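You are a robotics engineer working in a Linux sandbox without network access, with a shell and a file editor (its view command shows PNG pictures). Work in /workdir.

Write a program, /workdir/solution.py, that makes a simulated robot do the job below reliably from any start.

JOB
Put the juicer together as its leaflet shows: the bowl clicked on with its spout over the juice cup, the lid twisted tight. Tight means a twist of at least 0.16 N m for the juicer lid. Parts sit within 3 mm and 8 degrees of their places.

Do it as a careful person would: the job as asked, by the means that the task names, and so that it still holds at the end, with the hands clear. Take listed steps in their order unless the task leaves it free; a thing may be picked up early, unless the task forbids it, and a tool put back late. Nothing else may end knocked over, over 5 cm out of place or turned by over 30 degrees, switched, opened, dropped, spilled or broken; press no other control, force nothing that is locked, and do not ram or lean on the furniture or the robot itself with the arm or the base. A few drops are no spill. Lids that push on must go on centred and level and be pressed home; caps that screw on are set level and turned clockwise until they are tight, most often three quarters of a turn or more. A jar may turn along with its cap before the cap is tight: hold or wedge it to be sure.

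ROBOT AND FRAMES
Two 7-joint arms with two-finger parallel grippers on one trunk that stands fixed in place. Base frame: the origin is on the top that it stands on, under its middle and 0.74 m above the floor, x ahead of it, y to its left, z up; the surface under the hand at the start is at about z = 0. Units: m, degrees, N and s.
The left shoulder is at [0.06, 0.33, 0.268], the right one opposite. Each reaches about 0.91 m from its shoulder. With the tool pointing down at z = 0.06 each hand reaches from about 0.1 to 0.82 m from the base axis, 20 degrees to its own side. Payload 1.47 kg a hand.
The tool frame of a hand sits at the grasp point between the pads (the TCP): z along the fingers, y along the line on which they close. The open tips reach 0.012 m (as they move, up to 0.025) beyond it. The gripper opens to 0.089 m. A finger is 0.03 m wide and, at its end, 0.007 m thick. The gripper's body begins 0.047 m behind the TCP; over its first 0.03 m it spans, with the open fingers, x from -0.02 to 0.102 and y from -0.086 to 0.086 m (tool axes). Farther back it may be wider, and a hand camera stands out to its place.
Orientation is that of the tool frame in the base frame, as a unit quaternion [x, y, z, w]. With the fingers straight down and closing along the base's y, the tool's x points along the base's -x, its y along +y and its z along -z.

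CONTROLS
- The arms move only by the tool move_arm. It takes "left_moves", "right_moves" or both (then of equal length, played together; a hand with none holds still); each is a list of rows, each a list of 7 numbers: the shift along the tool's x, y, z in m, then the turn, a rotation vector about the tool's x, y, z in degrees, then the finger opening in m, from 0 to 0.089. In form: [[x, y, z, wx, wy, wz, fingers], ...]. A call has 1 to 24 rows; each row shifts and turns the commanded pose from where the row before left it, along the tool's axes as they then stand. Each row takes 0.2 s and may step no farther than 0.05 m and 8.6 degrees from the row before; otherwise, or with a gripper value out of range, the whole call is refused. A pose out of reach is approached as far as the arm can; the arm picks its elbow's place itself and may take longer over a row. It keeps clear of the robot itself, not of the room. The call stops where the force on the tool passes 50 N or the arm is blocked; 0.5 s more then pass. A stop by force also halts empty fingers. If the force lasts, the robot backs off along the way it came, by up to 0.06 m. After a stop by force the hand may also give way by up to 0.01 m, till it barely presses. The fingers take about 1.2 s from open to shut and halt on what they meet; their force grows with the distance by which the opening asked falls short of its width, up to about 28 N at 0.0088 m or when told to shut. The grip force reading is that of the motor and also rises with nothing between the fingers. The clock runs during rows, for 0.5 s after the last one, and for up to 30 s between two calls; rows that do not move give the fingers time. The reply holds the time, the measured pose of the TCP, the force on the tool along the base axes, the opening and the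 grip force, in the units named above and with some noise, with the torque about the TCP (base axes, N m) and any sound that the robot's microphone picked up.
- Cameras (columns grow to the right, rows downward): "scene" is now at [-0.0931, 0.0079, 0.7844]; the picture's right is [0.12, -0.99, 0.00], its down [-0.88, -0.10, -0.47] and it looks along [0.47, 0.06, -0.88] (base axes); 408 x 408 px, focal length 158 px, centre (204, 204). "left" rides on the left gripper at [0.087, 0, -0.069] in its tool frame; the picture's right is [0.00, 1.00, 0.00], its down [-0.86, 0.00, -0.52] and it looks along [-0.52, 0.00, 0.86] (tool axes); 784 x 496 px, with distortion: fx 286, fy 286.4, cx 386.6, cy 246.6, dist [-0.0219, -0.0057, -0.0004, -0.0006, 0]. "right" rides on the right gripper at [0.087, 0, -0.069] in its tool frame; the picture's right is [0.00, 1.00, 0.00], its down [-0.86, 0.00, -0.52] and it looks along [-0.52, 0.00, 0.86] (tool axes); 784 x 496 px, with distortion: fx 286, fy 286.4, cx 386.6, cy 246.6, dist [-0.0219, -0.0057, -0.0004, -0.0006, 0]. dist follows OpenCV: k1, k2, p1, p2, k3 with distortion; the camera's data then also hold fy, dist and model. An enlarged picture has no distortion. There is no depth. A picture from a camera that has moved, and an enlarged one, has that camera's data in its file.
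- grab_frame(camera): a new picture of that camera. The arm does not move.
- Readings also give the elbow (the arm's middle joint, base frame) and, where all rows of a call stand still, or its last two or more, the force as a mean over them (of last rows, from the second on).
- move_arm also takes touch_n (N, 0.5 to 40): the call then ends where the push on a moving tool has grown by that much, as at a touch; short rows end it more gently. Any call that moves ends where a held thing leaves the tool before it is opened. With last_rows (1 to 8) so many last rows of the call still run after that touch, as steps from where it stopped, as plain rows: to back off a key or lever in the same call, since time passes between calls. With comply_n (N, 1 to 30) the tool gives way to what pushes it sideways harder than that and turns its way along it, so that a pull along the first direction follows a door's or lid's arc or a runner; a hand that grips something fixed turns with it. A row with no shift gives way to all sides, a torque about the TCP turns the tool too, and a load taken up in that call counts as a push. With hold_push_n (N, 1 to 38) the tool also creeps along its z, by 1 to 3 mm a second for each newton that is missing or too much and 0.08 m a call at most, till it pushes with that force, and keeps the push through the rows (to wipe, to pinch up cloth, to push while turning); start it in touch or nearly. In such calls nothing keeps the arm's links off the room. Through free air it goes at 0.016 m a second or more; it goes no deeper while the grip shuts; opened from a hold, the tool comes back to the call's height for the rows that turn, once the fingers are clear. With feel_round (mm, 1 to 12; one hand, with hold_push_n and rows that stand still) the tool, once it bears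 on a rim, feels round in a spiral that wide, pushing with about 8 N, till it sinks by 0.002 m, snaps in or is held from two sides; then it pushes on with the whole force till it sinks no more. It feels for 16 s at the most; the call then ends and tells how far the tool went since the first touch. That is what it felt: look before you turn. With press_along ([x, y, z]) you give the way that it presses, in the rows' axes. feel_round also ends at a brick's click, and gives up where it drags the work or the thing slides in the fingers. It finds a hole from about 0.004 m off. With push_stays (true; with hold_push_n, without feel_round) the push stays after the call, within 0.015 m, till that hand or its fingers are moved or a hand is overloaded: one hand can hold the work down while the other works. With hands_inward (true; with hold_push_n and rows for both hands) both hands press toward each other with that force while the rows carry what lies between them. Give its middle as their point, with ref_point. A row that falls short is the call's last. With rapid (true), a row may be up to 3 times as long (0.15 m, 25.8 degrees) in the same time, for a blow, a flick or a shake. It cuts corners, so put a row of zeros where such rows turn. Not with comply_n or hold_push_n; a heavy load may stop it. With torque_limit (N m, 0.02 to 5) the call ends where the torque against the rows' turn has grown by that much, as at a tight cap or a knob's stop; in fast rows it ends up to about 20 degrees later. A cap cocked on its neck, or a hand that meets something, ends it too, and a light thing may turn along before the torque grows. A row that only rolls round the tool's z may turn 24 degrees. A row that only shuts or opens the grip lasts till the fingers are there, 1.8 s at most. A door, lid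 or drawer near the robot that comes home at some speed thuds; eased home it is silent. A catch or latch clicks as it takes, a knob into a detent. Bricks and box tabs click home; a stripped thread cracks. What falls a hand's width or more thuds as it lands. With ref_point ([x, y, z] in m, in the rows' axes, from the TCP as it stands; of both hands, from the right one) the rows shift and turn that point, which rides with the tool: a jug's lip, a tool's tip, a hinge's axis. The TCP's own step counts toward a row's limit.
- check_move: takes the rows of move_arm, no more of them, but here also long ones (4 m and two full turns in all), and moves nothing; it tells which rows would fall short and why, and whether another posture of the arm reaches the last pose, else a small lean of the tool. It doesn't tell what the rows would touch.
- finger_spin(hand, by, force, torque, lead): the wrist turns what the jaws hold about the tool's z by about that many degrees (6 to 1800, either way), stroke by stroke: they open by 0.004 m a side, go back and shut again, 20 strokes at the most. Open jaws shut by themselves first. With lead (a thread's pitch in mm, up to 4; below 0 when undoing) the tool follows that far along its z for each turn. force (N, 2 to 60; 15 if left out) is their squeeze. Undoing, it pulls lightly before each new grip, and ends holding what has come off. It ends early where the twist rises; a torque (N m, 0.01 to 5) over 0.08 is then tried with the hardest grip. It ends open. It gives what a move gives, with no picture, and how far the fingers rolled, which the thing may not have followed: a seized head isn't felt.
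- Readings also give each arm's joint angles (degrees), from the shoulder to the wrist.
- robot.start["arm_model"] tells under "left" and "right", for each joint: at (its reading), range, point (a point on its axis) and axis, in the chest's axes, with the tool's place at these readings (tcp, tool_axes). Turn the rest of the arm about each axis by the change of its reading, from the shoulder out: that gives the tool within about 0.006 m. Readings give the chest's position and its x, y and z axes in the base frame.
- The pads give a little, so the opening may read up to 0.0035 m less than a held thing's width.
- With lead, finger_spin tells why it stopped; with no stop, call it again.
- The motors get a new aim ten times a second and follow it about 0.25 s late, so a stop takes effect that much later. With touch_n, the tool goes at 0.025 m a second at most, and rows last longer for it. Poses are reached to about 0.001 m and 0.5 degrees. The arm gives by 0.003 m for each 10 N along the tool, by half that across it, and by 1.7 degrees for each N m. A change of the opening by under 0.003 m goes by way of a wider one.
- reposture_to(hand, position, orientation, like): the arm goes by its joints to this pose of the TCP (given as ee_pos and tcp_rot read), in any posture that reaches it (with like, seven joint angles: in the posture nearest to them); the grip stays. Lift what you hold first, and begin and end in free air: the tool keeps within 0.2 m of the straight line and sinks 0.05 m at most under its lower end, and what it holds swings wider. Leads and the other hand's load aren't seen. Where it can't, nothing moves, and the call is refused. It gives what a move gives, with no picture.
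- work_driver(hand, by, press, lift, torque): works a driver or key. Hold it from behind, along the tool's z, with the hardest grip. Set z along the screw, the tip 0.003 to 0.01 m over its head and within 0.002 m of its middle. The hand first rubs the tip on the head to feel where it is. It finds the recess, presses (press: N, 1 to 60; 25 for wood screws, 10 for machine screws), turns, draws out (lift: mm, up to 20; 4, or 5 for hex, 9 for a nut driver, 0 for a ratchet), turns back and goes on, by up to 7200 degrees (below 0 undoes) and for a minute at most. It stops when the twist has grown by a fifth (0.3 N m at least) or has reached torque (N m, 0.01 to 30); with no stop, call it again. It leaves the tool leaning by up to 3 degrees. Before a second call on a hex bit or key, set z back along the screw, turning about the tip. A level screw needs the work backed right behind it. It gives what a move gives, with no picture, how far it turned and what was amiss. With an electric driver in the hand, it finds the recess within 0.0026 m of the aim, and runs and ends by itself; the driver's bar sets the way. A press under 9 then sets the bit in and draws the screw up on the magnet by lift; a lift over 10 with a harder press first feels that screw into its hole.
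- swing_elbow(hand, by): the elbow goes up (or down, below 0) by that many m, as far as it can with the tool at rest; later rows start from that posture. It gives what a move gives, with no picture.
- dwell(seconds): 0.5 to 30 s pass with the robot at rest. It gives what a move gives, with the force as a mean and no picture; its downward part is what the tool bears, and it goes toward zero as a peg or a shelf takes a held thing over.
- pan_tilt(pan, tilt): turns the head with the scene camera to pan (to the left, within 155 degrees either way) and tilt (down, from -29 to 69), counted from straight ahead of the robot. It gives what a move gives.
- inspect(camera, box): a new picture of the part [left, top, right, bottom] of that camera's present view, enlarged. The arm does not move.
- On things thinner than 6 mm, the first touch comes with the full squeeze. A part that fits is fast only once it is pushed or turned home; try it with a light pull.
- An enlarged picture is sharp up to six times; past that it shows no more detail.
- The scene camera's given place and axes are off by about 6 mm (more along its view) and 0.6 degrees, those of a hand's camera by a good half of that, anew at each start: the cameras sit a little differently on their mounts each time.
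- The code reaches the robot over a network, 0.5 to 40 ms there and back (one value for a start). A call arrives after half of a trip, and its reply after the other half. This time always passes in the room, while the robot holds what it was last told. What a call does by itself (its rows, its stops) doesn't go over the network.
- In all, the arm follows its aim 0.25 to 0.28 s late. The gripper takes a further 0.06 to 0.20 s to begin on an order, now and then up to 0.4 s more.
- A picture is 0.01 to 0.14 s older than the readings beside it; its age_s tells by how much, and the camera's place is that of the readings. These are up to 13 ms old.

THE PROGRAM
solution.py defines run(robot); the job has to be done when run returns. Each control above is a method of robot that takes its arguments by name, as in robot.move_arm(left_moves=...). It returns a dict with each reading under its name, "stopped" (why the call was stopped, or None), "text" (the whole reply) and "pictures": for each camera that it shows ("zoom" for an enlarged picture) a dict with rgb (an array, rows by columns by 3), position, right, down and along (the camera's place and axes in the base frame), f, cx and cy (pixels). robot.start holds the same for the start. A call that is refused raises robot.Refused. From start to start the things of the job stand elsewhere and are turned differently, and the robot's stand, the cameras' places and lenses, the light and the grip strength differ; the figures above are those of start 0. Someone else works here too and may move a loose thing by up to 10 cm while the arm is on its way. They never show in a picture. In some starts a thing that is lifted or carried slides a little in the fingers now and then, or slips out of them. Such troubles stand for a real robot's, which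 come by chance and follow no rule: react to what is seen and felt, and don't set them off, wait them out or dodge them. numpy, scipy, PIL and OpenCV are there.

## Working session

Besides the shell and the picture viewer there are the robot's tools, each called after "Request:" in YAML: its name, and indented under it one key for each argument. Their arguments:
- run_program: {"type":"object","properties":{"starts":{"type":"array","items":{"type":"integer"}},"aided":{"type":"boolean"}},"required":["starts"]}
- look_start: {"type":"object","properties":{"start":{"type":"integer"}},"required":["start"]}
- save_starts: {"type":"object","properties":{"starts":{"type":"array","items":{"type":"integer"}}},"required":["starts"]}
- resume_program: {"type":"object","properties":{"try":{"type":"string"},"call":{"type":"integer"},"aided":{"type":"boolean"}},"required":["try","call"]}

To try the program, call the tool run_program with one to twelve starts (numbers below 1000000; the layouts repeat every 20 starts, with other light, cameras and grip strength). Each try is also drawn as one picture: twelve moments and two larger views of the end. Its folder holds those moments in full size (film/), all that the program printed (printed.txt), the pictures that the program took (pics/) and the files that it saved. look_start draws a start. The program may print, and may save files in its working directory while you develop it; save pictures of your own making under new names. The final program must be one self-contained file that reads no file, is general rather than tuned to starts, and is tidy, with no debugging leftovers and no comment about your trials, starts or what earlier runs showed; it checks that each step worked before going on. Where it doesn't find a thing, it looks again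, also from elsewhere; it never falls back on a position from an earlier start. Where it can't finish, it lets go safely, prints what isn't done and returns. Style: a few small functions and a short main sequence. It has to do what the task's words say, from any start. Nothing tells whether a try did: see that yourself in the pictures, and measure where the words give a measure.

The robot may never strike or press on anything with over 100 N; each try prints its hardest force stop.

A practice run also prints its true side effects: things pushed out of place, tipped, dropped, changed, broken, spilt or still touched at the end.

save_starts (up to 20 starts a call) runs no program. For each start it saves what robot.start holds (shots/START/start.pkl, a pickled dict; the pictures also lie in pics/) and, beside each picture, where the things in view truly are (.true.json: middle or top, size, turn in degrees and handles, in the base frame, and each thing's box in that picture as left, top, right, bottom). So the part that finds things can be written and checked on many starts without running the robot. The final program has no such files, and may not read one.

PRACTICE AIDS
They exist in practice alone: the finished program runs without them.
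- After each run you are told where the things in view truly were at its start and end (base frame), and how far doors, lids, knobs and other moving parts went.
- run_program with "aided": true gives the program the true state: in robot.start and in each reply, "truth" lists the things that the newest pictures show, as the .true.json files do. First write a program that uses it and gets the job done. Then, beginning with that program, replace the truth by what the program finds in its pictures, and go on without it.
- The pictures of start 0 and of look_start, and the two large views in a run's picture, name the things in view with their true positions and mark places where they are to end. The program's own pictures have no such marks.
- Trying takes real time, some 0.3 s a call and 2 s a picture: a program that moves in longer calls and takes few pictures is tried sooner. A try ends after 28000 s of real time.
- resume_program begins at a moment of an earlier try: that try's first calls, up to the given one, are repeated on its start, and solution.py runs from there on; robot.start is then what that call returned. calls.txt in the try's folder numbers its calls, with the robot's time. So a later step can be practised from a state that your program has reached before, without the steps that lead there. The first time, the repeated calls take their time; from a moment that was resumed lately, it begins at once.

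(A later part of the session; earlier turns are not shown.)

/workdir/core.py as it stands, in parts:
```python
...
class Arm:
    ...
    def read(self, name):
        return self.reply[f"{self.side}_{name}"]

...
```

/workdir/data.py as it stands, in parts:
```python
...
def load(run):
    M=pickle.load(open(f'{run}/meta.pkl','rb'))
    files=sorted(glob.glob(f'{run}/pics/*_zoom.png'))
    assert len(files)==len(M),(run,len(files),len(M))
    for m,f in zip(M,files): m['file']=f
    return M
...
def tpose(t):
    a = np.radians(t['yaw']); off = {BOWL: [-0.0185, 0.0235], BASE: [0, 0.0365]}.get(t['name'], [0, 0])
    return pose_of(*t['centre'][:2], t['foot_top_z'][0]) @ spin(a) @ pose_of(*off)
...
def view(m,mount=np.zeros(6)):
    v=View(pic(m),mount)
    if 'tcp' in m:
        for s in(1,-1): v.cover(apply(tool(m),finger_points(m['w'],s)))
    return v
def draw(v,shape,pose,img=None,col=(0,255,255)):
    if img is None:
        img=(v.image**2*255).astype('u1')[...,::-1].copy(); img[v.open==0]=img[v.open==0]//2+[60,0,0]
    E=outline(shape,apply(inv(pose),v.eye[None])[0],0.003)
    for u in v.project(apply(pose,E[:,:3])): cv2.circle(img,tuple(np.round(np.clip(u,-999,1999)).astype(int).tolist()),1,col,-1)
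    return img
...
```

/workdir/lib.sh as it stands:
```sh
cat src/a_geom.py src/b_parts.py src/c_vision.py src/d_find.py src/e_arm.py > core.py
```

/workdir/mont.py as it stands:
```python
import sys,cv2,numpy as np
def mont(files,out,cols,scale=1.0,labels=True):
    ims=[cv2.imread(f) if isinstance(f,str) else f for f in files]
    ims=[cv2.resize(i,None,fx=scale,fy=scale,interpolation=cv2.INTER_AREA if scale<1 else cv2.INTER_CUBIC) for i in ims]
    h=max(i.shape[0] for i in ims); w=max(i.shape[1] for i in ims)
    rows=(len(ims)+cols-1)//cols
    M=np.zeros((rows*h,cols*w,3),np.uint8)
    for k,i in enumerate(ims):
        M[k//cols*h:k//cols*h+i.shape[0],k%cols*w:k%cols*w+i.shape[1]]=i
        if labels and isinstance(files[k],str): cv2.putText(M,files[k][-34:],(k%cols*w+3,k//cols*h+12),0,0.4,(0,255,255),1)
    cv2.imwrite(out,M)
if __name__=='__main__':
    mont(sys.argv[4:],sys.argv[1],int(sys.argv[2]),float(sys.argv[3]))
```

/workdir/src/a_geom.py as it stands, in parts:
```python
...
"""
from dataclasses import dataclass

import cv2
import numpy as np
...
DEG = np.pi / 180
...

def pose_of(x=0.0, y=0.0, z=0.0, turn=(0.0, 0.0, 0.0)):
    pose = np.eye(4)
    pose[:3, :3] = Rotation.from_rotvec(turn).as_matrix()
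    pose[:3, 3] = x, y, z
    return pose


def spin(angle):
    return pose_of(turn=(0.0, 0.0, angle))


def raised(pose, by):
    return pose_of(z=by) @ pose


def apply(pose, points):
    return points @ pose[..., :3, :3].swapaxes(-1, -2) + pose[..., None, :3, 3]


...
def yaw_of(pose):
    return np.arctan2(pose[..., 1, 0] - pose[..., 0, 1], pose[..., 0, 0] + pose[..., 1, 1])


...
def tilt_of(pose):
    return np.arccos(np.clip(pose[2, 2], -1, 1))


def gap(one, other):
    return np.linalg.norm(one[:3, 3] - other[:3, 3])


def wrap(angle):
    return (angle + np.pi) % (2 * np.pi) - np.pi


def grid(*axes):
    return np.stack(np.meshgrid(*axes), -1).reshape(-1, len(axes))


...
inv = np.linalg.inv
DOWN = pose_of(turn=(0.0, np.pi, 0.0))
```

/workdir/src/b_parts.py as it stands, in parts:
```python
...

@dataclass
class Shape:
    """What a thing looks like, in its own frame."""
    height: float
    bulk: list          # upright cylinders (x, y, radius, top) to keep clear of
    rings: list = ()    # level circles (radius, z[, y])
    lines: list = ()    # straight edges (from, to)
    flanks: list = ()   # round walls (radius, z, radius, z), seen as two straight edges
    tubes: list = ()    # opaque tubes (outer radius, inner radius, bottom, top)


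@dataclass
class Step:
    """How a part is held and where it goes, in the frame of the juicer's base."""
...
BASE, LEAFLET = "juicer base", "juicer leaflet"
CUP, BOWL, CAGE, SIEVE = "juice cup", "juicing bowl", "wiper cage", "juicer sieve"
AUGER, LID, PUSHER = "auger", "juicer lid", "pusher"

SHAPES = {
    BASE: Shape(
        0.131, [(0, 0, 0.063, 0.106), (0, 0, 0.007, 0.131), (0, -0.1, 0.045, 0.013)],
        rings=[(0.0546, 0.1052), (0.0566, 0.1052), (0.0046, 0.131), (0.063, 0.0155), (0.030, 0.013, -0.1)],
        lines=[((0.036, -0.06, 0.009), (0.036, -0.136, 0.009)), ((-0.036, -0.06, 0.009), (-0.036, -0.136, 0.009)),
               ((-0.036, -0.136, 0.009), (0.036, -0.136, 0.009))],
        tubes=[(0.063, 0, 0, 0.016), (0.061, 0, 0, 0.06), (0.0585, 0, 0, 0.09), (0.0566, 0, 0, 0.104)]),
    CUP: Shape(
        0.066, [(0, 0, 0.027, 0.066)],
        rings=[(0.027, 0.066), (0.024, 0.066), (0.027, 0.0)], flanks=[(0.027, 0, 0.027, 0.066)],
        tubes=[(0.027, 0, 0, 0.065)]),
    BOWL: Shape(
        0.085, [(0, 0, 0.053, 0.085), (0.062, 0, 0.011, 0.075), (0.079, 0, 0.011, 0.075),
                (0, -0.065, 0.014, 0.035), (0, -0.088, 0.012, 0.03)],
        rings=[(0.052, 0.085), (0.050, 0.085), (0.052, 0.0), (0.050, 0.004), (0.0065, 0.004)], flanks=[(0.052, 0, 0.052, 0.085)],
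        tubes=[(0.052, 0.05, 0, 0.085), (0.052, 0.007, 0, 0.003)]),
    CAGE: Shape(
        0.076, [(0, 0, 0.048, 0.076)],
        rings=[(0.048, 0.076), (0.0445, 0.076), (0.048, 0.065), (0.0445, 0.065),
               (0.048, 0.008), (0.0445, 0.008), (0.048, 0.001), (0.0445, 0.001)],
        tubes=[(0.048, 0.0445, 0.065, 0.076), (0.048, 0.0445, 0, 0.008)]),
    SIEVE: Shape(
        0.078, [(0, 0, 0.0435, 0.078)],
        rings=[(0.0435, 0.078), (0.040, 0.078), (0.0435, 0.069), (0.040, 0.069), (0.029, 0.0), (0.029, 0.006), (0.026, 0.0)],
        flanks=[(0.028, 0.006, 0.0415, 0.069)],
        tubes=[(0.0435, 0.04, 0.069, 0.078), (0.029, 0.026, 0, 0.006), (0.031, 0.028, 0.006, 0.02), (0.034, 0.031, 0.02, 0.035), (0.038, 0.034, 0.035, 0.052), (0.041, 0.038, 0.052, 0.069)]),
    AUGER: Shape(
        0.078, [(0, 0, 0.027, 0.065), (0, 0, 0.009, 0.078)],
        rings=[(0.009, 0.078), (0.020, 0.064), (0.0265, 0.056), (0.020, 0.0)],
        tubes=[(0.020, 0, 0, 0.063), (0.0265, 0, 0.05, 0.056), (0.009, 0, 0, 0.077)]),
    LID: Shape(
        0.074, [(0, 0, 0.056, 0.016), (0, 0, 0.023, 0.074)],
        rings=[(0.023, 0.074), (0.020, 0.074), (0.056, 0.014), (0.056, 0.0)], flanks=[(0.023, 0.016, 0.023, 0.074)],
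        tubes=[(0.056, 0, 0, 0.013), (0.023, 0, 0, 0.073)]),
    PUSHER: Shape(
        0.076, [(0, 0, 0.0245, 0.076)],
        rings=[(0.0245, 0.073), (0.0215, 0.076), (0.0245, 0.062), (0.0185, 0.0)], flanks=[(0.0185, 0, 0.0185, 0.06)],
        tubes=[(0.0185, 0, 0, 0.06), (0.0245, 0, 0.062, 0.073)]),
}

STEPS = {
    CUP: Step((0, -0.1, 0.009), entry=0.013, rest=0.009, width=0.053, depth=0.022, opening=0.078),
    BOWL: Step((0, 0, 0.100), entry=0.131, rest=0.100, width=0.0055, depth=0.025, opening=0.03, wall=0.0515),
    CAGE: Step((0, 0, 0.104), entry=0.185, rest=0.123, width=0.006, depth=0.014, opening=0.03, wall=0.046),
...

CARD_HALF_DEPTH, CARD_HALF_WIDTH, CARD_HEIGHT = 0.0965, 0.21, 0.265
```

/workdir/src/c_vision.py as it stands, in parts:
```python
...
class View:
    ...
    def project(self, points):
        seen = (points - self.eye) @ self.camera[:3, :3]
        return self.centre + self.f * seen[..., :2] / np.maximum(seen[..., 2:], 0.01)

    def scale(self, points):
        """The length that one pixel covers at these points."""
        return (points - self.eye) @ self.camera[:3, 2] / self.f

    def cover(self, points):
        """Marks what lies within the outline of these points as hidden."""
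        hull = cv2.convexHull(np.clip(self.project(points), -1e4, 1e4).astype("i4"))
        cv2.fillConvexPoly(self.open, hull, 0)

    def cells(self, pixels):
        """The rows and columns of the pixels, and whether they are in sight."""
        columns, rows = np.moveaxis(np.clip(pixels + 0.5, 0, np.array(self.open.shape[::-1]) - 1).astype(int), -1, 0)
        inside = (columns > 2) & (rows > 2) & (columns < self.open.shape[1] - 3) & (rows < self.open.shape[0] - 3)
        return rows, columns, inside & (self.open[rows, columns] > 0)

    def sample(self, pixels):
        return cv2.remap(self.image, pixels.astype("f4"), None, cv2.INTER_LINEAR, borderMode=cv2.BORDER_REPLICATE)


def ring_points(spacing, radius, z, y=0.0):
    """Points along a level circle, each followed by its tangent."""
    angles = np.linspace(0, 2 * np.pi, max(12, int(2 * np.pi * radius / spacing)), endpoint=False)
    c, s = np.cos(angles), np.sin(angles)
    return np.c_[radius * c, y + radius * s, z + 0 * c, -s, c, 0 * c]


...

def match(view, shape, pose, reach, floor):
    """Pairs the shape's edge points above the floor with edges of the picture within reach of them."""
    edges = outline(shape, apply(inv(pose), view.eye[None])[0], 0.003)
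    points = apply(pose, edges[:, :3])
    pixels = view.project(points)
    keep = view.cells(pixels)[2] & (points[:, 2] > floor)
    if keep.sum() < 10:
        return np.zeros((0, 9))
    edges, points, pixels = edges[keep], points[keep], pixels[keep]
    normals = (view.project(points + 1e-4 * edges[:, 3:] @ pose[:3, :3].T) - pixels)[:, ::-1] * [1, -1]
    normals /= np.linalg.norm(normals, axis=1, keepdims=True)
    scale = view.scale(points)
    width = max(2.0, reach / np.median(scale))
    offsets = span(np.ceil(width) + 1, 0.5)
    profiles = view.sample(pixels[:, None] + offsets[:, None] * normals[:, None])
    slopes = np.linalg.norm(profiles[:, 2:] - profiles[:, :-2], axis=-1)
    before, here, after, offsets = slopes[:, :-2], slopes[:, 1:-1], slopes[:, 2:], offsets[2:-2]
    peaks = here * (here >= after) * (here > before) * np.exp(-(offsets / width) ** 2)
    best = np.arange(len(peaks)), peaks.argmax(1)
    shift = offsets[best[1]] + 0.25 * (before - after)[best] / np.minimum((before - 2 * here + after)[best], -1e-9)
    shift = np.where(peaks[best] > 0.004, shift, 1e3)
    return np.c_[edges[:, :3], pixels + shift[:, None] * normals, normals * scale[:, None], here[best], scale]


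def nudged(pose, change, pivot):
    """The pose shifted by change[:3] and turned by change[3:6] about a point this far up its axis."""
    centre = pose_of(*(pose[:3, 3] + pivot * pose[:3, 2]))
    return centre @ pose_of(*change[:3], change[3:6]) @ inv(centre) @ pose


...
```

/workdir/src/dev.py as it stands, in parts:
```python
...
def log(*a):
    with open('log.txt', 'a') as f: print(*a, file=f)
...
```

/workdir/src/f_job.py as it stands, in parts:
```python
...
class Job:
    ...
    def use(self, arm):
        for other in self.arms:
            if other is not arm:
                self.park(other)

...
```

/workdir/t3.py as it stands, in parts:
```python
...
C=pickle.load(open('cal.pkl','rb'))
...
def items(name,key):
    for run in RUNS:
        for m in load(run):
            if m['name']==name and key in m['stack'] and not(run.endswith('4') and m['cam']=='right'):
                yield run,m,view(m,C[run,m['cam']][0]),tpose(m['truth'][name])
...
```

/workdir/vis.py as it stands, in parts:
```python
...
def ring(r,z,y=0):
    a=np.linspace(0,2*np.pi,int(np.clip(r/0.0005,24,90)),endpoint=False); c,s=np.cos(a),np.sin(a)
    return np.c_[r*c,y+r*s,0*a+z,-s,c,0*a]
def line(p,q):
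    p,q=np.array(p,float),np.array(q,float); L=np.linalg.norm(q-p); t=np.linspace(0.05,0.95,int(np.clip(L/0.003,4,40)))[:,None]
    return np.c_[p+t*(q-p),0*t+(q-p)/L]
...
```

View /workdir/v/a.png

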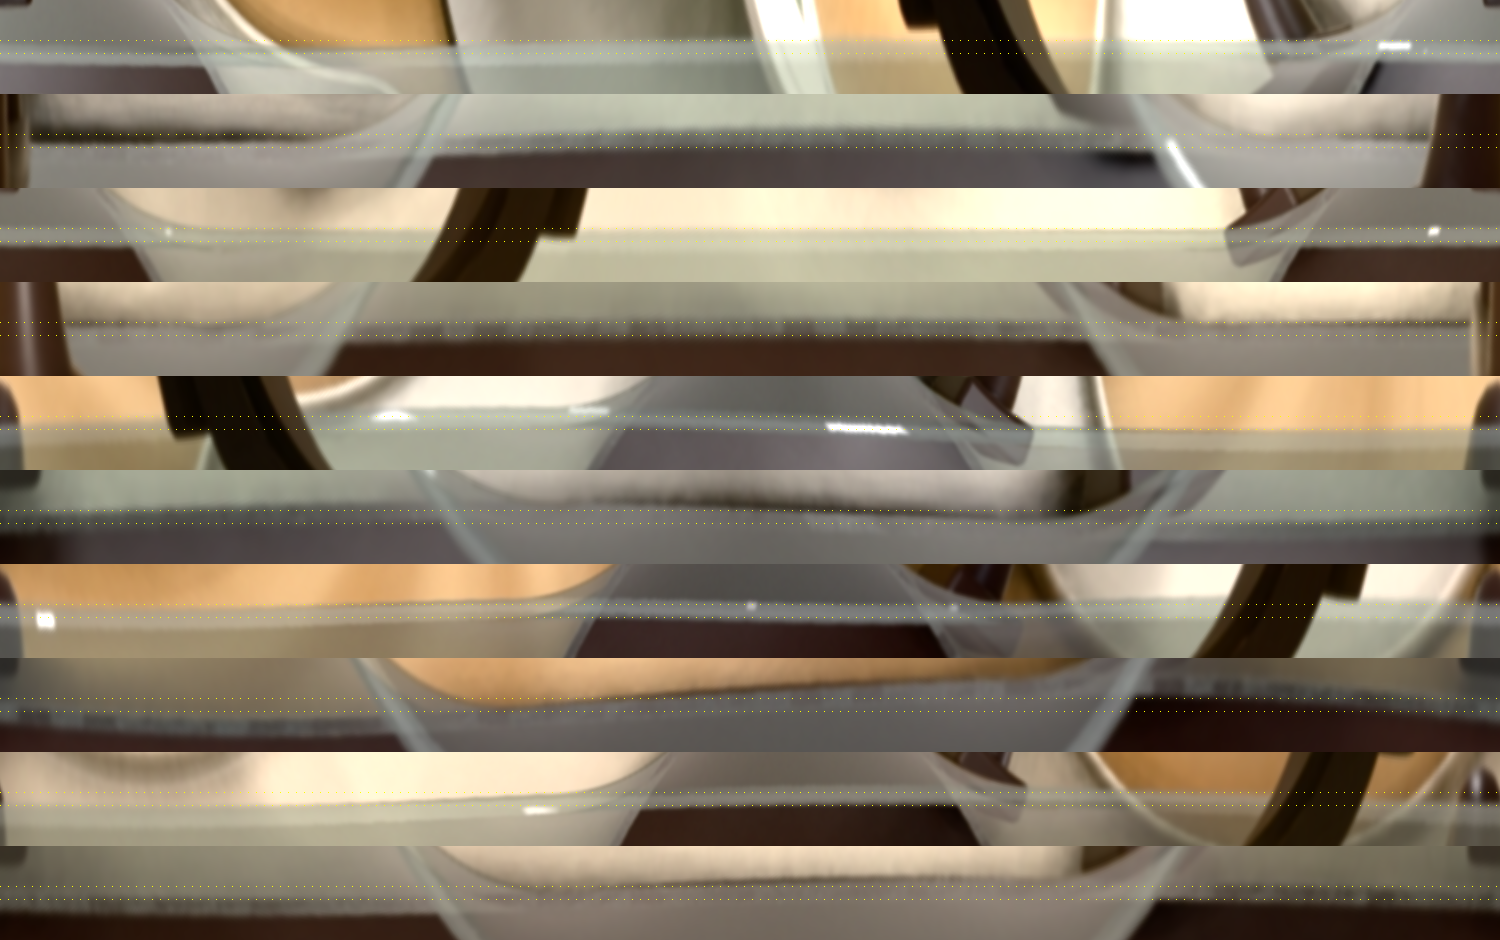

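```bash
cd /workdir && python3 - <<'E'
s=open('src/b_parts.py').read()
a=s.index('@dataclass\nclass Shape'); b=s.index('@dataclass\nclass Step')
s=s[:a]+'''@dataclass
class Shape:
    """What a thing looks like, in its own frame."""
    height: float
    bulk: list          # cylinders (x, y, radius, top) to keep clear of
    tubes: list         # opaque tubes round the axis (outer radius, inner radius, bottom, top)
    rings: list         # level circles (radius, z[, y])
    rods: list = ()     # round walls (from, to, radius, radius), seen as two straight edges
    lines: list = ()    # straight edges (from, to)
    marks: list = ()    # circles (colour, radius, z[, y[, x]]) that show the thing's colours


'''+s[b:]
a=s.index('SHAPES = {'); b=s.index('STEPS = {')
s=s[:a]+'''SHAPES = {
    BASE: Shape(
        0.131, [(0, 0, 0.063, 0.106), (0, 0, 0.007, 0.131), (0, -0.1, 0.045, 0.013)],
        tubes=[(0.063, 0, 0, 0.016), (0.061, 0, 0, 0.06), (0.0585, 0, 0, 0.09), (0.0566, 0, 0, 0.104)],
        rings=[(0.0546, 0.1052), (0.0566, 0.1052), (0.0046, 0.131), (0.063, 0.0155), (0.030, 0.013, -0.1)],
        lines=[((0.036, -0.06, 0.009), (0.036, -0.136, 0.009)), ((-0.036, -0.06, 0.009), (-0.036, -0.136, 0.009)),
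               ((-0.036, -0.136, 0.009), (0.036, -0.136, 0.009))],
        marks=[("green", 0.045, 0.105), ("green", 0.063, 0.03), ("green", 0.028, 0.013, -0.1), ("green", 0.015, 0.01, -0.1)]),
    CUP: Shape(
        0.066, [(0, 0, 0.027, 0.066)],
        tubes=[(0.027, 0, 0, 0.065)],
        rings=[(0.027, 0.066), (0.024, 0.066), (0.027, 0.001)],
        rods=[((0, 0, 0), (0, 0, 0.066), 0.027, 0.027)],
        marks=[("yellow", 0.027, 0.02), ("yellow", 0.027, 0.045), ("yellow", 0.02, 0.066), ("yellow", 0.02, 0)]),
    BOWL: Shape(
        0.085, [(0, 0, 0.053, 0.085), (0.062, 0, 0.011, 0.075), (0.079, 0, 0.011, 0.075),
                (0, -0.065, 0.014, 0.035), (0, -0.088, 0.012, 0.03)],
        tubes=[(0.052, 0.049, 0, 0.085), (0.052, 0.007, 0, 0.003)],
        rings=[(0.052, 0.085), (0.049, 0.085), (0.052, 0.0), (0.049, 0.004), (0.007, 0.003)],
        rods=[((0, 0, 0), (0, 0, 0.085), 0.052, 0.052), ((0, -0.062, 0.019), (0, -0.086, 0.017), 0.009, 0.009),
              ((0.082, 0, 0.025), (0.082, 0, 0.055), 0.0065, 0.0065), ((0.06, 0, 0.063), (0.076, 0, 0.061), 0.0065, 0.0065)],
        marks=[("dark", 0.03, 0.004), ("dark", 0.003, 0.019, -0.07), ("dark", 0.003, 0.015, -0.086),
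               ("dark", 0.002, 0.062, 0, 0.068), ("dark", 0.002, 0.04, 0, 0.082)]),
    CAGE: Shape(
        0.076, [(0, 0, 0.048, 0.076)],
        tubes=[(0.048, 0.0445, 0.065, 0.076), (0.048, 0.0445, 0, 0.008)],
        rings=[(radius, z) for radius in (0.048, 0.0445) for z in (0.001, 0.008, 0.065, 0.076)],
        marks=[("orange", radius, z) for radius in (0.048, 0.0445) for z in (0.004, 0.07)]),
    SIEVE: Shape(
        0.078, [(0, 0, 0.0435, 0.078)],
        tubes=[(0.0435, 0.04, 0.069, 0.078), (0.030, 0.026, 0, 0.006), (0.035, 0.031, 0.035, 0.045)],
        rings=[(0.0435, 0.078), (0.040, 0.078), (0.0435, 0.069), (0.040, 0.069), (0.030, 0.0), (0.026, 0.0)],
        rods=[((0, 0, 0.006), (0, 0, 0.069), 0.029, 0.0415)],
        marks=[("dark", 0.0435, 0.073), ("dark", 0.04, 0.073), ("dark", 0.030, 0.003), ("dark", 0.026, 0.003)]),
    AUGER: Shape(
        0.078, [(0, 0, 0.027, 0.065), (0, 0, 0.009, 0.078)],
        tubes=[(0.020, 0, 0, 0.064), (0.027, 0, 0.052, 0.057), (0.009, 0, 0, 0.077)],
        rings=[(0.009, 0.078), (0.020, 0.0645), (0.027, 0.0574), (0.0204, 0.0)],
        rods=[((0, 0, 0.064), (0, 0, 0.078), 0.009, 0.009), ((0, 0, 0), (0, 0, 0.056), 0.0215, 0.0265)],
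        marks=[("brown", 0.023, 0.061), ("brown", 0.024, 0.035), ("brown", 0.022, 0.015), ("brown", 0.015, 0)]),
    LID: Shape(
        0.074, [(0, 0, 0.056, 0.016), (0, 0, 0.023, 0.074)],
        tubes=[(0.056, 0, 0, 0.0135), (0.023, 0, 0, 0.073)],
        rings=[(0.023, 0.074), (0.020, 0.0735), (0.056, 0.0145), (0.056, 0.0)],
        rods=[((0, 0, 0.016), (0, 0, 0.074), 0.023, 0.023)],
        marks=[("green", 0.05, 0.015), ("green", 0.035, 0.015), ("green", 0.023, 0.06), ("green", 0.048, 0)]),
    PUSHER: Shape(
        0.076, [(0, 0, 0.0245, 0.076)],
        tubes=[(0.019, 0, 0.002, 0.06), (0.0245, 0, 0.0605, 0.073)],
        rings=[(0.0245, 0.073), (0.0215, 0.076), (0.0245, 0.0605), (0.019, 0.002)],
        rods=[((0, 0, 0), (0, 0, 0.06), 0.019, 0.019), ((0, 0, 0.06), (0, 0, 0.073), 0.0245, 0.0245)],
        marks=[("dark", 0.018, 0.076), ("dark", 0.019, 0.04), ("dark", 0.019, 0.015), ("dark", 0.013, 0)]),
}

'''+s[b:]
s=s.replace('wall=0.0515','wall=0.0505')
open('src/b_parts.py','w').write(s)

s=open('src/c_vision.py').read()
a=s.index('def ring_points'); b=s.index('def match')
s=s[:a]+'''def ring_points(count, radius, z, y=0.0, x=0.0):
    """Points along a level circle, each followed by its tangent."""
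    angles = np.linspace(0, 2 * np.pi, max(3, int(count)), endpoint=False)
    c, s = np.cos(angles), np.sin(angles)
    return np.c_[x + radius * c, y + radius * s, z + 0 * c, -s, c, 0 * c]


def line_points(count, start, end):
    """Points along straight edges, each followed by its tangent."""
    count = max(1, int(count))
    along = (end - start)[..., None, :]
    points = start[..., None, :] + along * (np.arange(count)[:, None] + 0.5) / count
    return np.concatenate([points, 0 * points + unit(along)], -1)


def rod_edges(eyes, start, end, start_radius, end_radius):
    """The two edges that a round wall shows to each eye."""
    axis = unit(end - start)
    along = (eyes - start) @ axis[:, None]
    toward = eyes - start - along * axis
    radius = start_radius + (end_radius - start_radius) * along / np.linalg.norm(end - start)
    cosine = np.clip(radius / np.linalg.norm(toward, axis=-1, keepdims=True), -1, 1)
    for side in (1, -1):
        out = cosine * unit(toward) + side * np.sqrt(1 - cosine ** 2) * np.cross(axis, unit(toward))
        yield start + start_radius * out, end + end_radius * out


def hidden(points, eyes, tubes):
    """Which points a part's own tubes hide from each eye; all in the part's frame."""
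    (x, y, z), (dx, dy, dz) = np.moveaxis(points, -1, 0), np.moveaxis(eyes[..., None, :] - points + 1e-9, -1, 0)
    a, b, c = dx * dx + dy * dy, x * dx + y * dy, x * x + y * y
    behind = False
    for outer, inner, bottom, top in tubes:
        ends = np.clip([(bottom - z) / dz, (top - z) / dz], 0, 1)
        t = np.array([np.clip(-b / a, ends.min(0), ends.max(0)), *ends])
        squares = (a * t + 2 * b) * t + c
        behind |= (squares[0] < (outer - 0.0003) ** 2) & (squares.max(0) > (inner + 0.0003) ** 2) & (abs(t[1] - t[2]) > 1e-3)
    return behind


def outline(shape, eyes, spacing):
    """For each eye, a shape's edge points with their tangents, and which of them can be seen."""
    edges = [ring_points(max(0.024, 2 * np.pi * ring[0]) / spacing + 3, *ring) for ring in shape.rings]
    for start, end in np.reshape(shape.lines, (-1, 2, 3)):
        edges.append(line_points(np.linalg.norm(end - start) / spacing, start, end))
    for start, end, *radii in shape.rods:
        start, end = np.array([start, end])
        edges += [line_points(np.linalg.norm(end - start) / spacing, *edge) for edge in rod_edges(eyes, start, end, *radii)]
    edges = np.concatenate([np.broadcast_to(some, eyes.shape[:-1] + some.shape[-2:]) for some in edges], -2)
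    return edges, ~hidden(edges[..., :3], eyes, shape.tubes)


'''+s[b:]
s=s.replace('''    edges = outline(shape, apply(inv(pose), view.eye[None])[0], 0.003)
''','''    edges, seen = outline(shape, apply(inv(pose), view.eye[None])[0], 0.003)
''').replace("keep = view.cells(pixels)[2] & (points","keep = seen & view.cells(pixels)[2] & (points")
open('src/c_vision.py','w').write(s)
s=open('src/a_geom.py').read()
s=s.replace('''def wrap(''','''def unit(vectors):
    return vectors / (np.linalg.norm(vectors, axis=-1, keepdims=True) + 1e-12)


def wrap(''')
open('src/a_geom.py','w').write(s)
s=open('data.py').read()
s=s.replace("E=outline(shape,apply(inv(pose),v.eye[None])[0],0.003)","E,k=outline(shape,apply(inv(pose),v.eye[None])[0],0.003); E=E[k]")
open('data.py','w').write(s)
E
bash lib.sh; python3 t4.py "juicing bowl" "juicer sieve" auger 2>&1 | tail -30 > /dev/null
cat > t7.py <<'E'
from t3 import *
import matplotlib; matplotlib.use('Agg'); import matplotlib.pyplot as plt
ALL=sorted(glob.glob('runs/01[235]_*'))
fig,ax=plt.subplots(2,2,figsize=(15,12)); col={BASE:'g',LID:'lime',CUP:'y',CAGE:'r',AUGER:'brown',PUSHER:'k',SIEVE:'b',BOWL:'c'}
for run in ALL:
    try: M=load(run)
    except Exception as e: continue
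    for m in M:
        if m['name']!='over' and 'locate' not in m['stack']: continue
        v=view(m,C.get((run,m['cam']),[np.zeros(6)])[0]); a=ax[int(m['name']!='over')]
        lin=v.image**2+0.02; w=np.percentile(lin.mean(-1),90)
        def f(c): return np.log(c[:,0]/c[:,1]),np.log(c[:,2]/c[:,1]),np.log(c.mean(1)/w)
        r=np.random.rand(60,2); c=lin[(r[:,0]*lin.shape[0]).astype(int),(r[:,1]*lin.shape[1]).astype(int)]; U=f(c); a[0].plot(U[0],U[1],'.',c='0.75',ms=2,zorder=0); a[1].plot(U[0],U[2],'.',c='0.75',ms=2,zorder=0)
        for n in (col if m['name']=='over' else [m['name']]):
            if n not in m['truth']: continue
            T=tpose(m['truth'][n]); P=np.vstack([ring_points(5,*k[1:])[:,:3] for k in SHAPES[n].marks])
            r,c,ok=v.cells(v.project(apply(T,P))); ok&=~hidden(P,apply(inv(T),v.eye[None])[0],SHAPES[n].tubes)
            if m['name']=='over' and (n in(CAGE,SIEVE,BOWL) and (run,m['cam']) not in C): continue
            U=f(lin[r[ok],c[ok]]); a[0].plot(U[0],U[1],'.',c=col[n],ms=3); a[1].plot(U[0],U[2],'.',c=col[n],ms=3)
for a in ax.flat: a.grid(); a.set_xlim(-.6,1.3)
plt.tight_layout(); plt.savefig('v/a.png',dpi=90)
E
python3 t7.py; grep -h "MOVED" runs/01[235]*/log.txt | cut -c1-150
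```

```text
  OTHER MOVED juicer base (342.4 208.2 0.0 y-104 t0.0) T(271.6 235.8 0 y-103 t0)
  LOCATE wiper cage T(414.0 502.0 4 y-89 t0) MOVED 67Traceback (most recent call last):
  File "/workdir/t7.py", line 2, in <module>
    import matplotlib; matplotlib.use('Agg'); import matplotlib.pyplot as plt
    ^^^^^^^^^^^^^^^^^
ModuleNotFoundError: No module named 'matplotlib'
```

View /workdir/v/a.png

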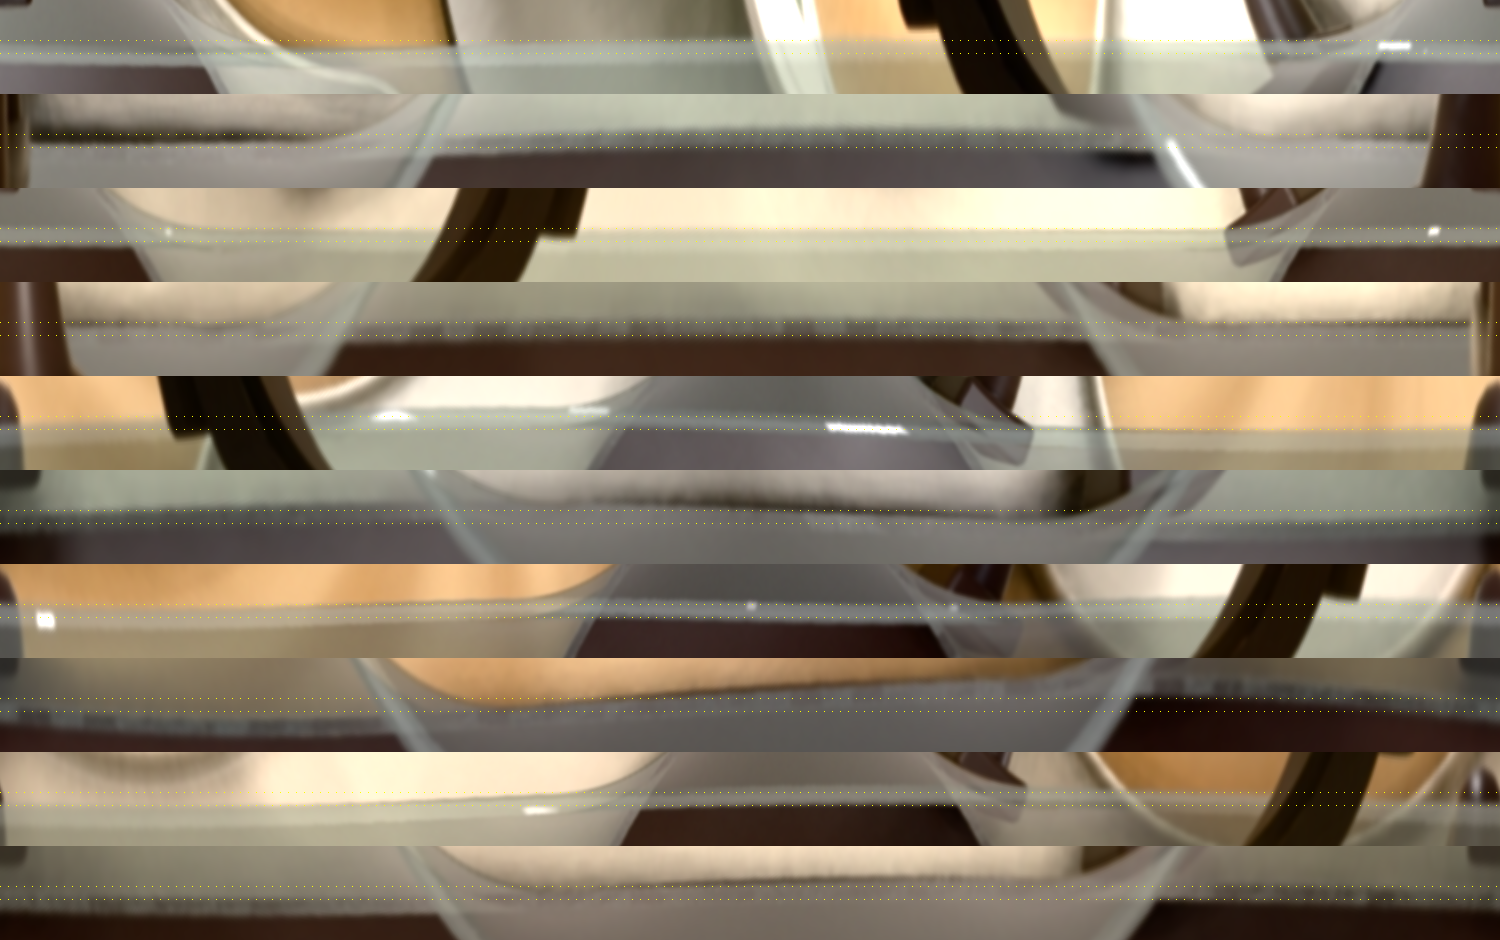

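```bash
cd /workdir && cat > t7.py <<'E'
from t3 import *
ALL=sorted(glob.glob('runs/01[235]_*'))
IM=[np.full((450,700,3),255,'u1') for _ in range(4)]
col={BASE:(0,128,0),LID:(0,255,0),CUP:(0,200,220),CAGE:(0,0,255),AUGER:(200,0,200),PUSHER:(0,0,0),SIEVE:(255,0,0),BOWL:(200,200,0)}
def px(i,u,w): return int((u+.5)*350),int((0.5-w)*180 if i%2==0 else (0.5-w)*120)
pts=[]
for run in ALL:
    try: M=load(run)
    except Exception as e: continue
    for m in M:
        if m['name']!='over' and 'locate' not in m['stack']: continue
        v=view(m,C.get((run,m['cam']),[np.zeros(6)])[0]); a=2*int(m['name']!='over')
        lin=v.image**2+0.02; w=np.percentile(lin.mean(-1),90)
        def f(c,k):
            for u,b,l in zip(np.log(c[:,0]/c[:,1]),np.log(c[:,2]/c[:,1]),np.log(c.mean(1)/w)): pts.append((k!=(190,)*3,np.random.rand(),a,u,b,k)); pts.append((k!=(190,)*3,np.random.rand(),a+1,u,l,k))
        r=np.random.rand(100,2); f(lin[(r[:,0]*lin.shape[0]).astype(int),(r[:,1]*lin.shape[1]).astype(int)],(190,)*3)
        for n in (col if m['name']=='over' else [m['name']]):
            if n not in m['truth']: continue
            T=tpose(m['truth'][n]); P=np.vstack([ring_points(4,*k[1:])[:,:3] for k in SHAPES[n].marks])
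            r,c,ok=v.cells(v.project(apply(T,P))); ok&=~hidden(P,apply(inv(T),v.eye[None])[0],SHAPES[n].tubes)
            if m['name']=='over' and (n in(CAGE,SIEVE,BOWL) and (run,m['cam']) not in C): continue
            f(lin[r[ok],c[ok]],col[n])
for i,im in enumerate(IM):
    for u in np.arange(-.5,1.5,.25): cv2.line(im,px(i,u,.5),px(i,u,-4),(220,220,220)); cv2.putText(im,'%.2f'%u,px(i,u,.42),0,.35,(0,0,0))
    for w in np.arange(-3,.5,.5): cv2.line(im,px(i,-.5,w),px(i,1.5,w),(220,220,220)); cv2.putText(im,'%.1f'%w,px(i,-.5,w),0,.35,(0,0,0))
for _,_,i,u,w,k in sorted(pts): cv2.circle(IM[i],px(i,u,w),1,k,-1)
mont(IM,'v/a.png',2)
E
python3 t7.py
```

```text
(no output)
```

View /workdir/v/a.png

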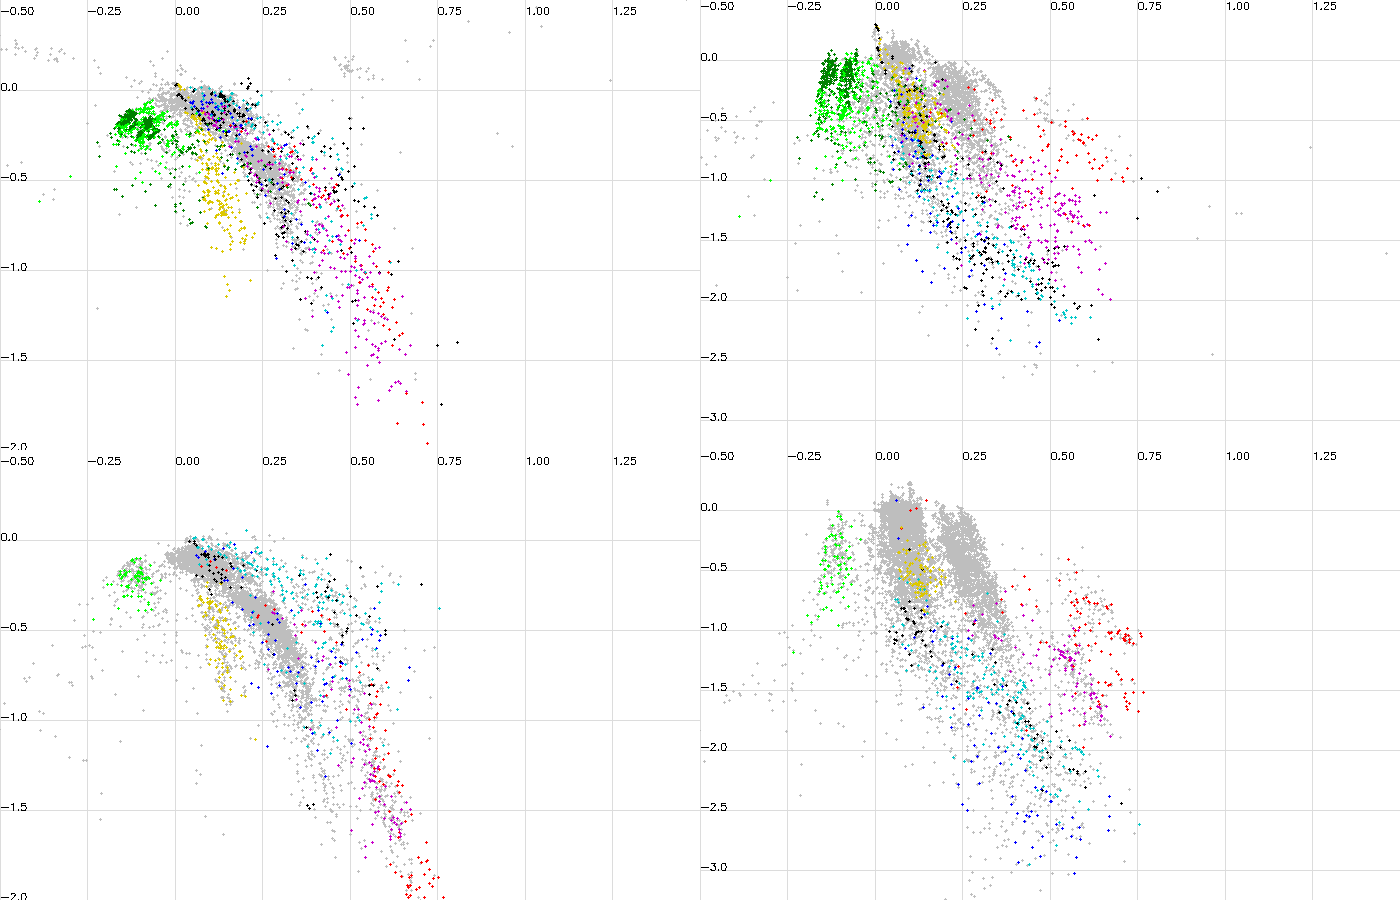

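```bash
cd /workdir && python3 - <<'E'
s=open('src/a_geom.py').read()
a=s.index('def pose_of'); b=s.index('def raised')
s=s[:a]+'''def pose_of(x=0.0, y=0.0, z=0.0, turn=(0.0, 0.0, 0.0)):
    """A pose, or many where arrays are given."""
    turn = Rotation.from_rotvec(np.array(turn, float)).as_matrix()
    pose = np.zeros(np.broadcast(x, y, z, turn[..., 0, 0]).shape + (4, 4))
    pose[..., :3, :3] = turn
    pose[..., 0, 3], pose[..., 1, 3], pose[..., 2, 3], pose[..., 3, 3] = x, y, z, 1
    return pose


def spin(angle):
    return pose_of(turn=np.multiply.outer(angle, [0, 0, 1]))


def lean(angle):
    return pose_of(turn=np.multiply.outer(angle, [0, 1, 0]))


'''+s[b:]
s=s.replace("np.clip(pose[2, 2], -1, 1)","np.clip(pose[..., 2, 2], -1, 1)").replace("np.linalg.norm(one[:3, 3] - other[:3, 3])","np.linalg.norm(one[..., :3, 3] - other[..., :3, 3], axis=-1)")
s=s.replace("DOWN = pose_of(turn=(0.0, np.pi, 0.0))","DOWN = lean(np.pi)\nRANDOM = np.random.default_rng(0)")
s=s.replace('''def wrap(''','''def ramp(values, low, high):
    return np.clip((values - low) / (high - low), 0, 1)


def wrap(''')
s=s.replace("from dataclasses import dataclass\n","from dataclasses import dataclass\nfrom functools import cached_property\n")
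open('src/a_geom.py','w').write(s)

s=open('src/b_parts.py').read()
s=s.replace("\nCARD_HALF_DEPTH, CARD_HALF_WIDTH, CARD_HEIGHT = 0.0965, 0.21, 0.265\n","")
s=s.replace('''SHAPES = {
''','''CARD_HALF_DEPTH, CARD_HALF_WIDTH, CARD_HEIGHT = 0.0965, 0.21, 0.265
CARD = [(x, side * CARD_HALF_WIDTH, z) for side in (1, -1) for x, z in ((-CARD_HALF_DEPTH, 0), (0, CARD_HEIGHT))[::side]]

SHAPES = {
    LEAFLET: Shape(
        CARD_HEIGHT, [], tubes=[], rings=[], lines=[(CARD[i - 1], CARD[i]) for i in range(4)],
        marks=[("white", 0, CARD_HEIGHT * t, y, CARD_HALF_DEPTH * (t - 1)) for t in (0.2, 0.55, 0.9) for y in (-0.17, 0, 0.17)]),
''')
s=s.replace('''    marks: list = ()    # circles (colour, radius, z[, y[, x]]) that show the thing's colours
''','''    marks: list = ()    # circles (colour, radius, z[, y[, x]]) that show the thing's colours
    lying: float = 0.0  # the tilt of its axis where it lies on its side
''')
for k,v in (('("yellow", 0.02, 0)]',90),('("dark", 0.002, 0.04, 0, 0.082)]',90),('for z in (0.004, 0.07)]',90),('("dark", 0.026, 0.003)]',79),('("brown", 0.015, 0)]',84),('("green", 0.048, 0)]',119),('("dark", 0.013, 0)]',85)):
    assert k in s; s=s.replace(k,k+',\n        lying=%d * DEG'%v)
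open('src/b_parts.py','w').write(s)

s=open('src/c_vision.py').read()
s=s.replace('''    def sample(self, pixels):''','''    @cached_property
    def tints(self):
        """For each colour of the things, how much each pixel and its neighbours look like it."""
        image = self.image ** 2 + 0.02
        warm, yellow = np.log(image[..., 0] / image[..., 1]), np.log(image[..., 1] / image[..., 2])
        dark = np.log(np.percentile(image.mean(-1), 90) / image.mean(-1))
        tints = {"green": ramp(warm, 0.05, -0.03) * ramp(yellow, 0.0, 0.08),
                 "yellow": ramp(yellow, 0.15, 0.3) * ramp(warm - 0.22 * yellow, 0.12, 0.06) * ramp(warm, -0.05, 0.02),
                 "orange": ramp(warm, 0.3, 0.45) * ramp(yellow, 0.4, 0.7),
                 "brown": ramp(warm, 0.3, 0.45) * ramp(dark, 0.4, 0.9),
                 "dark": ramp(dark, 0.5, 1.1),
                 "white": ramp(dark, 0.7, 0.3) * ramp(yellow, 0.35, 0.2)}
        return {name: cv2.blur(cv2.dilate(tint, np.ones((3, 3))), (3, 3)) for name, tint in tints.items()}

    @cached_property
    def edge_distances(self):
        """For each of 8 directions, the distance in pixels to the nearest edge that runs that way."""
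        dx, dy = (cv2.Sobel(self.image, -1, *order, scale=1000 / 8).astype("i2") for order in ((1, 0), (0, 1)))
        edges = cv2.Canny(dx, dy, 7, 14, L2gradient=True) > 0
        dx, dy = dx.astype("f4"), dy.astype("f4")
        runs = np.arctan2(-2 * (dx * dy).sum(-1), (dy * dy - dx * dx).sum(-1))
        return np.array([cv2.distanceTransform((~edges | (np.cos(runs - k * np.pi / 4) < 0.8)).astype("u1"), cv2.DIST_L2, 3)
                         for k in range(8)])

    def sample(self, pixels):''')
open('src/c_vision.py','w').write(s)
E
cat > src/d_find.py <<'E'
# ---------------------------------------------------------------- finding things

def tint_score(shape, view, poses, occlude):
    """For each pose, the share of the shape's marks that show their colour."""
    rings = [ring_points(3 + 100 * ring[0], *ring)[:, :3] for _, *ring in shape.marks]
    points = np.vstack(rings)
    rows, columns, seen = view.cells(view.project(apply(poses, points)))
    if occlude:
        seen &= ~hidden(points, apply(inv(poses), view.eye[None])[:, 0], shape.tubes)
    return (view.tints[shape.marks[0][0]][rows, columns] * seen).sum(1) / (seen.sum(1) + 0.1 * len(points))


def edge_score(shape, view, poses, tolerance):
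    """For each pose, the share of the shape's edges that lie near such an edge of the picture."""
    edges, seen = outline(shape, apply(inv(poses), view.eye[None])[:, 0], shape.height / 5)
    points = apply(poses, edges[..., :3])
    pixels = view.project(points)
    ahead = view.project(apply(poses, edges[..., :3] + 1e-4 * edges[..., 3:])) - pixels
    runs = np.round(np.arctan2(ahead[..., 1], ahead[..., 0]) * 8 / np.pi).astype(int) % 8
    rows, columns, inside = view.cells(pixels)
    near = 1 / (1 + (view.edge_distances[runs, rows, columns] * view.scale(points) / tolerance) ** 2)
    return (near * seen * inside).sum(1) / (0.85 * (seen * inside).sum(1) + 0.15 * seen.sum(1) + 1)


def score(shape, views, poses, tolerance=0.002):
    """How well each pose explains the views: about 0.7 where one view shows it clearly, more with several."""
    return np.linalg.norm([edge_score(shape, view, poses, tolerance) * (0.15 + 0.85 * tint_score(shape, view, poses, True))
                           for view in views], 3, axis=0)


def search(shape, views, poses, free):
    """The best pose near the given ones, and its score; free weighs the shifts and turns that are tried."""
    if len(poses) > 1500:
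        tints = np.linalg.norm([tint_score(shape, view, poses, False) for view in views], 3, axis=0)
        poses = poses[np.argsort(-tints - 0.1 * RANDOM.random(len(poses)))[:1500]]
    for tolerance, keep in ((0.006, 120), (0.005, 80), (0.004, 40), (0.003, 20), (0.002, 10), (0.002, 5)):
        best = poses[np.argsort(-score(shape, views, poses, tolerance))[:keep]]
        poses = np.repeat(best, 2 + 200 // keep, 0)
        changes = RANDOM.normal(size=(len(poses), 6)) * free * [1, 1, 1, 25, 25, 25] * 0.5 * tolerance
        poses = nudged(poses, changes, shape.height / 2) @ spin(changes[:, 5] * (tilt_of(poses) > 1) * RANDOM.normal(0, 3, len(poses)))
        poses = np.concatenate([best, poses])
    scores = score(shape, views, poses)
    return poses[scores.argmax()], scores.max()


def resting(name, tilt):
    """The pose of a part that rests over the origin with its axis tilted so."""
    shape = SHAPES[name]
    pose = lean(tilt) @ pose_of(z=-shape.height / 2)
    return raised(pose, -min((z * np.cos(tilt) - radius * np.sin(tilt) for radius, z, *_ in shape.rings), default=0)
                  - pose[2, 3])


def strewn(name, tilt, middle, reach, count):
    """Random poses of a part that rests on the table within reach (x, y) of the middle."""
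    x, y, heading, roll = RANDOM.uniform(-1, 1, (4, count))
    return (pose_of(middle[0] + reach[0] * x, middle[1] + reach[1] * y, 0.002) @ spin(np.pi * heading)
            @ resting(name, tilt) @ spin(np.pi * roll))


E
python3 - <<'E'
s=open('src/c_vision.py').read()
s=s.replace('''    centre = pose_of(*(pose[:3, 3] + pivot * pose[:3, 2]))
    return centre @ pose_of(*change[:3], change[3:6]) @ inv(centre) @ pose''','''    centre = (pose[..., :3, 3] + pivot * pose[..., :3, 2]).T
    return pose_of(*centre + change.T[:3], change[..., 3:6]) @ pose_of(*-centre) @ pose''')
open('src/c_vision.py','w').write(s)
E
bash lib.sh
cat > t8.py <<'E'
from t3 import *
import time,sys
def hull(name,pose):
    if name==LEAFLET: return apply(pose,np.array(CARD+[(-x,y,z) for x,y,z in CARD]))
    S=SHAPES[name]; return apply(pose,np.vstack([ring_points(12,r[0]+.002,*r[1:])[:,:3] for r in S.rings]))
FLAT=np.array([1,1,.15,0,0,1])
for run in sys.argv[1:]:
    M=load(run); V=[view(m) for m in M[:3]]; TR=M[2]['truth']; txt=run[-7:]; t=time.time(); ims=[None]*3
    for n in (LEAFLET,BASE,LID,CAGE,CUP,AUGER,BOWL,SIEVE,PUSHER):
        if n==LEAFLET:
            u=RANDOM.uniform(-1,1,(3,1500)); P=pose_of(.52+.15*u[0],.1+.2*u[1])@spin(.15*u[2]); p,s=search(SHAPES[n],V,P,FLAT*[1,1,0,0,0,.2]); T=pose_of(*TR[n]['centre'][:2])
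        else:
            p,s=search(SHAPES[n],V,strewn(n,0,(.35,.08),(.29,.64),30000),FLAT); T=tpose(TR[n])
        txt+=' %s %.0f%s s%.2f%s|'%(n.split()[-1][:4],gap(p,T)*1000,' y%.0f'%(wrap(yaw_of(p)-yaw_of(T))/DEG) if n in(LEAFLET,BASE,BOWL) else '',s,' !!!' if gap(p,T)>.02 else '')
        for i,v in enumerate(V):
            ims[i]=draw(v,SHAPES[n],p,ims[i])
            if n!=LEAFLET: v.cover(hull(n,p))
    print(txt,'%.0fs'%(time.time()-t))
mont(ims+[cv2.cvtColor((V[2].edge_distances.min(0)>0).astype('u1')*255,8)],'v/a.png',2)
E
python3 t8.py runs/015*
```

```text
Traceback (most recent call last):
  File "/workdir/t8.py", line 11, in <module>
    u=RANDOM.uniform(-1,1,(3,1500)); P=pose_of(.52+.15*u[0],.1+.2*u[1])@spin(.15*u[2]); p,s=search(SHAPES[n],V,P,FLAT*[1,1,0,0,0,.2]); T=pose_of(*TR[n]['centre'][:2])
                                                                                            ~~~~~~^^^^^^^^^^^^^^^^^^^^^^^^^^^^^^^^^^^
  File "/workdir/core.py", line 433, in search
    best = poses[np.argsort(-score(shape, views, poses, tolerance))[:keep]]
                             ~~~~~^^^^^^^^^^^^^^^^^^^^^^^^^^^^^^^^
  File "/workdir/core.py", line 423, in score
    return np.linalg.norm([edge_score(shape, view, poses, tolerance) * (0.15 + 0.85 * tint_score(shape, view, poses, True))
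                           ~~~~~~~~~~^^^^^^^^^^^^^^^^^^^^^^^^^^^^^^^
  File "/workdir/core.py", line 418, in edge_score
    return (near * seen * inside).sum(1) / (0.85 * (seen * inside).sum(1) + 0.15 * seen.sum(1) + 1)
                                                                                   ^^^^^^^^
AttributeError: 'int' object has no attribute 'sum'
```

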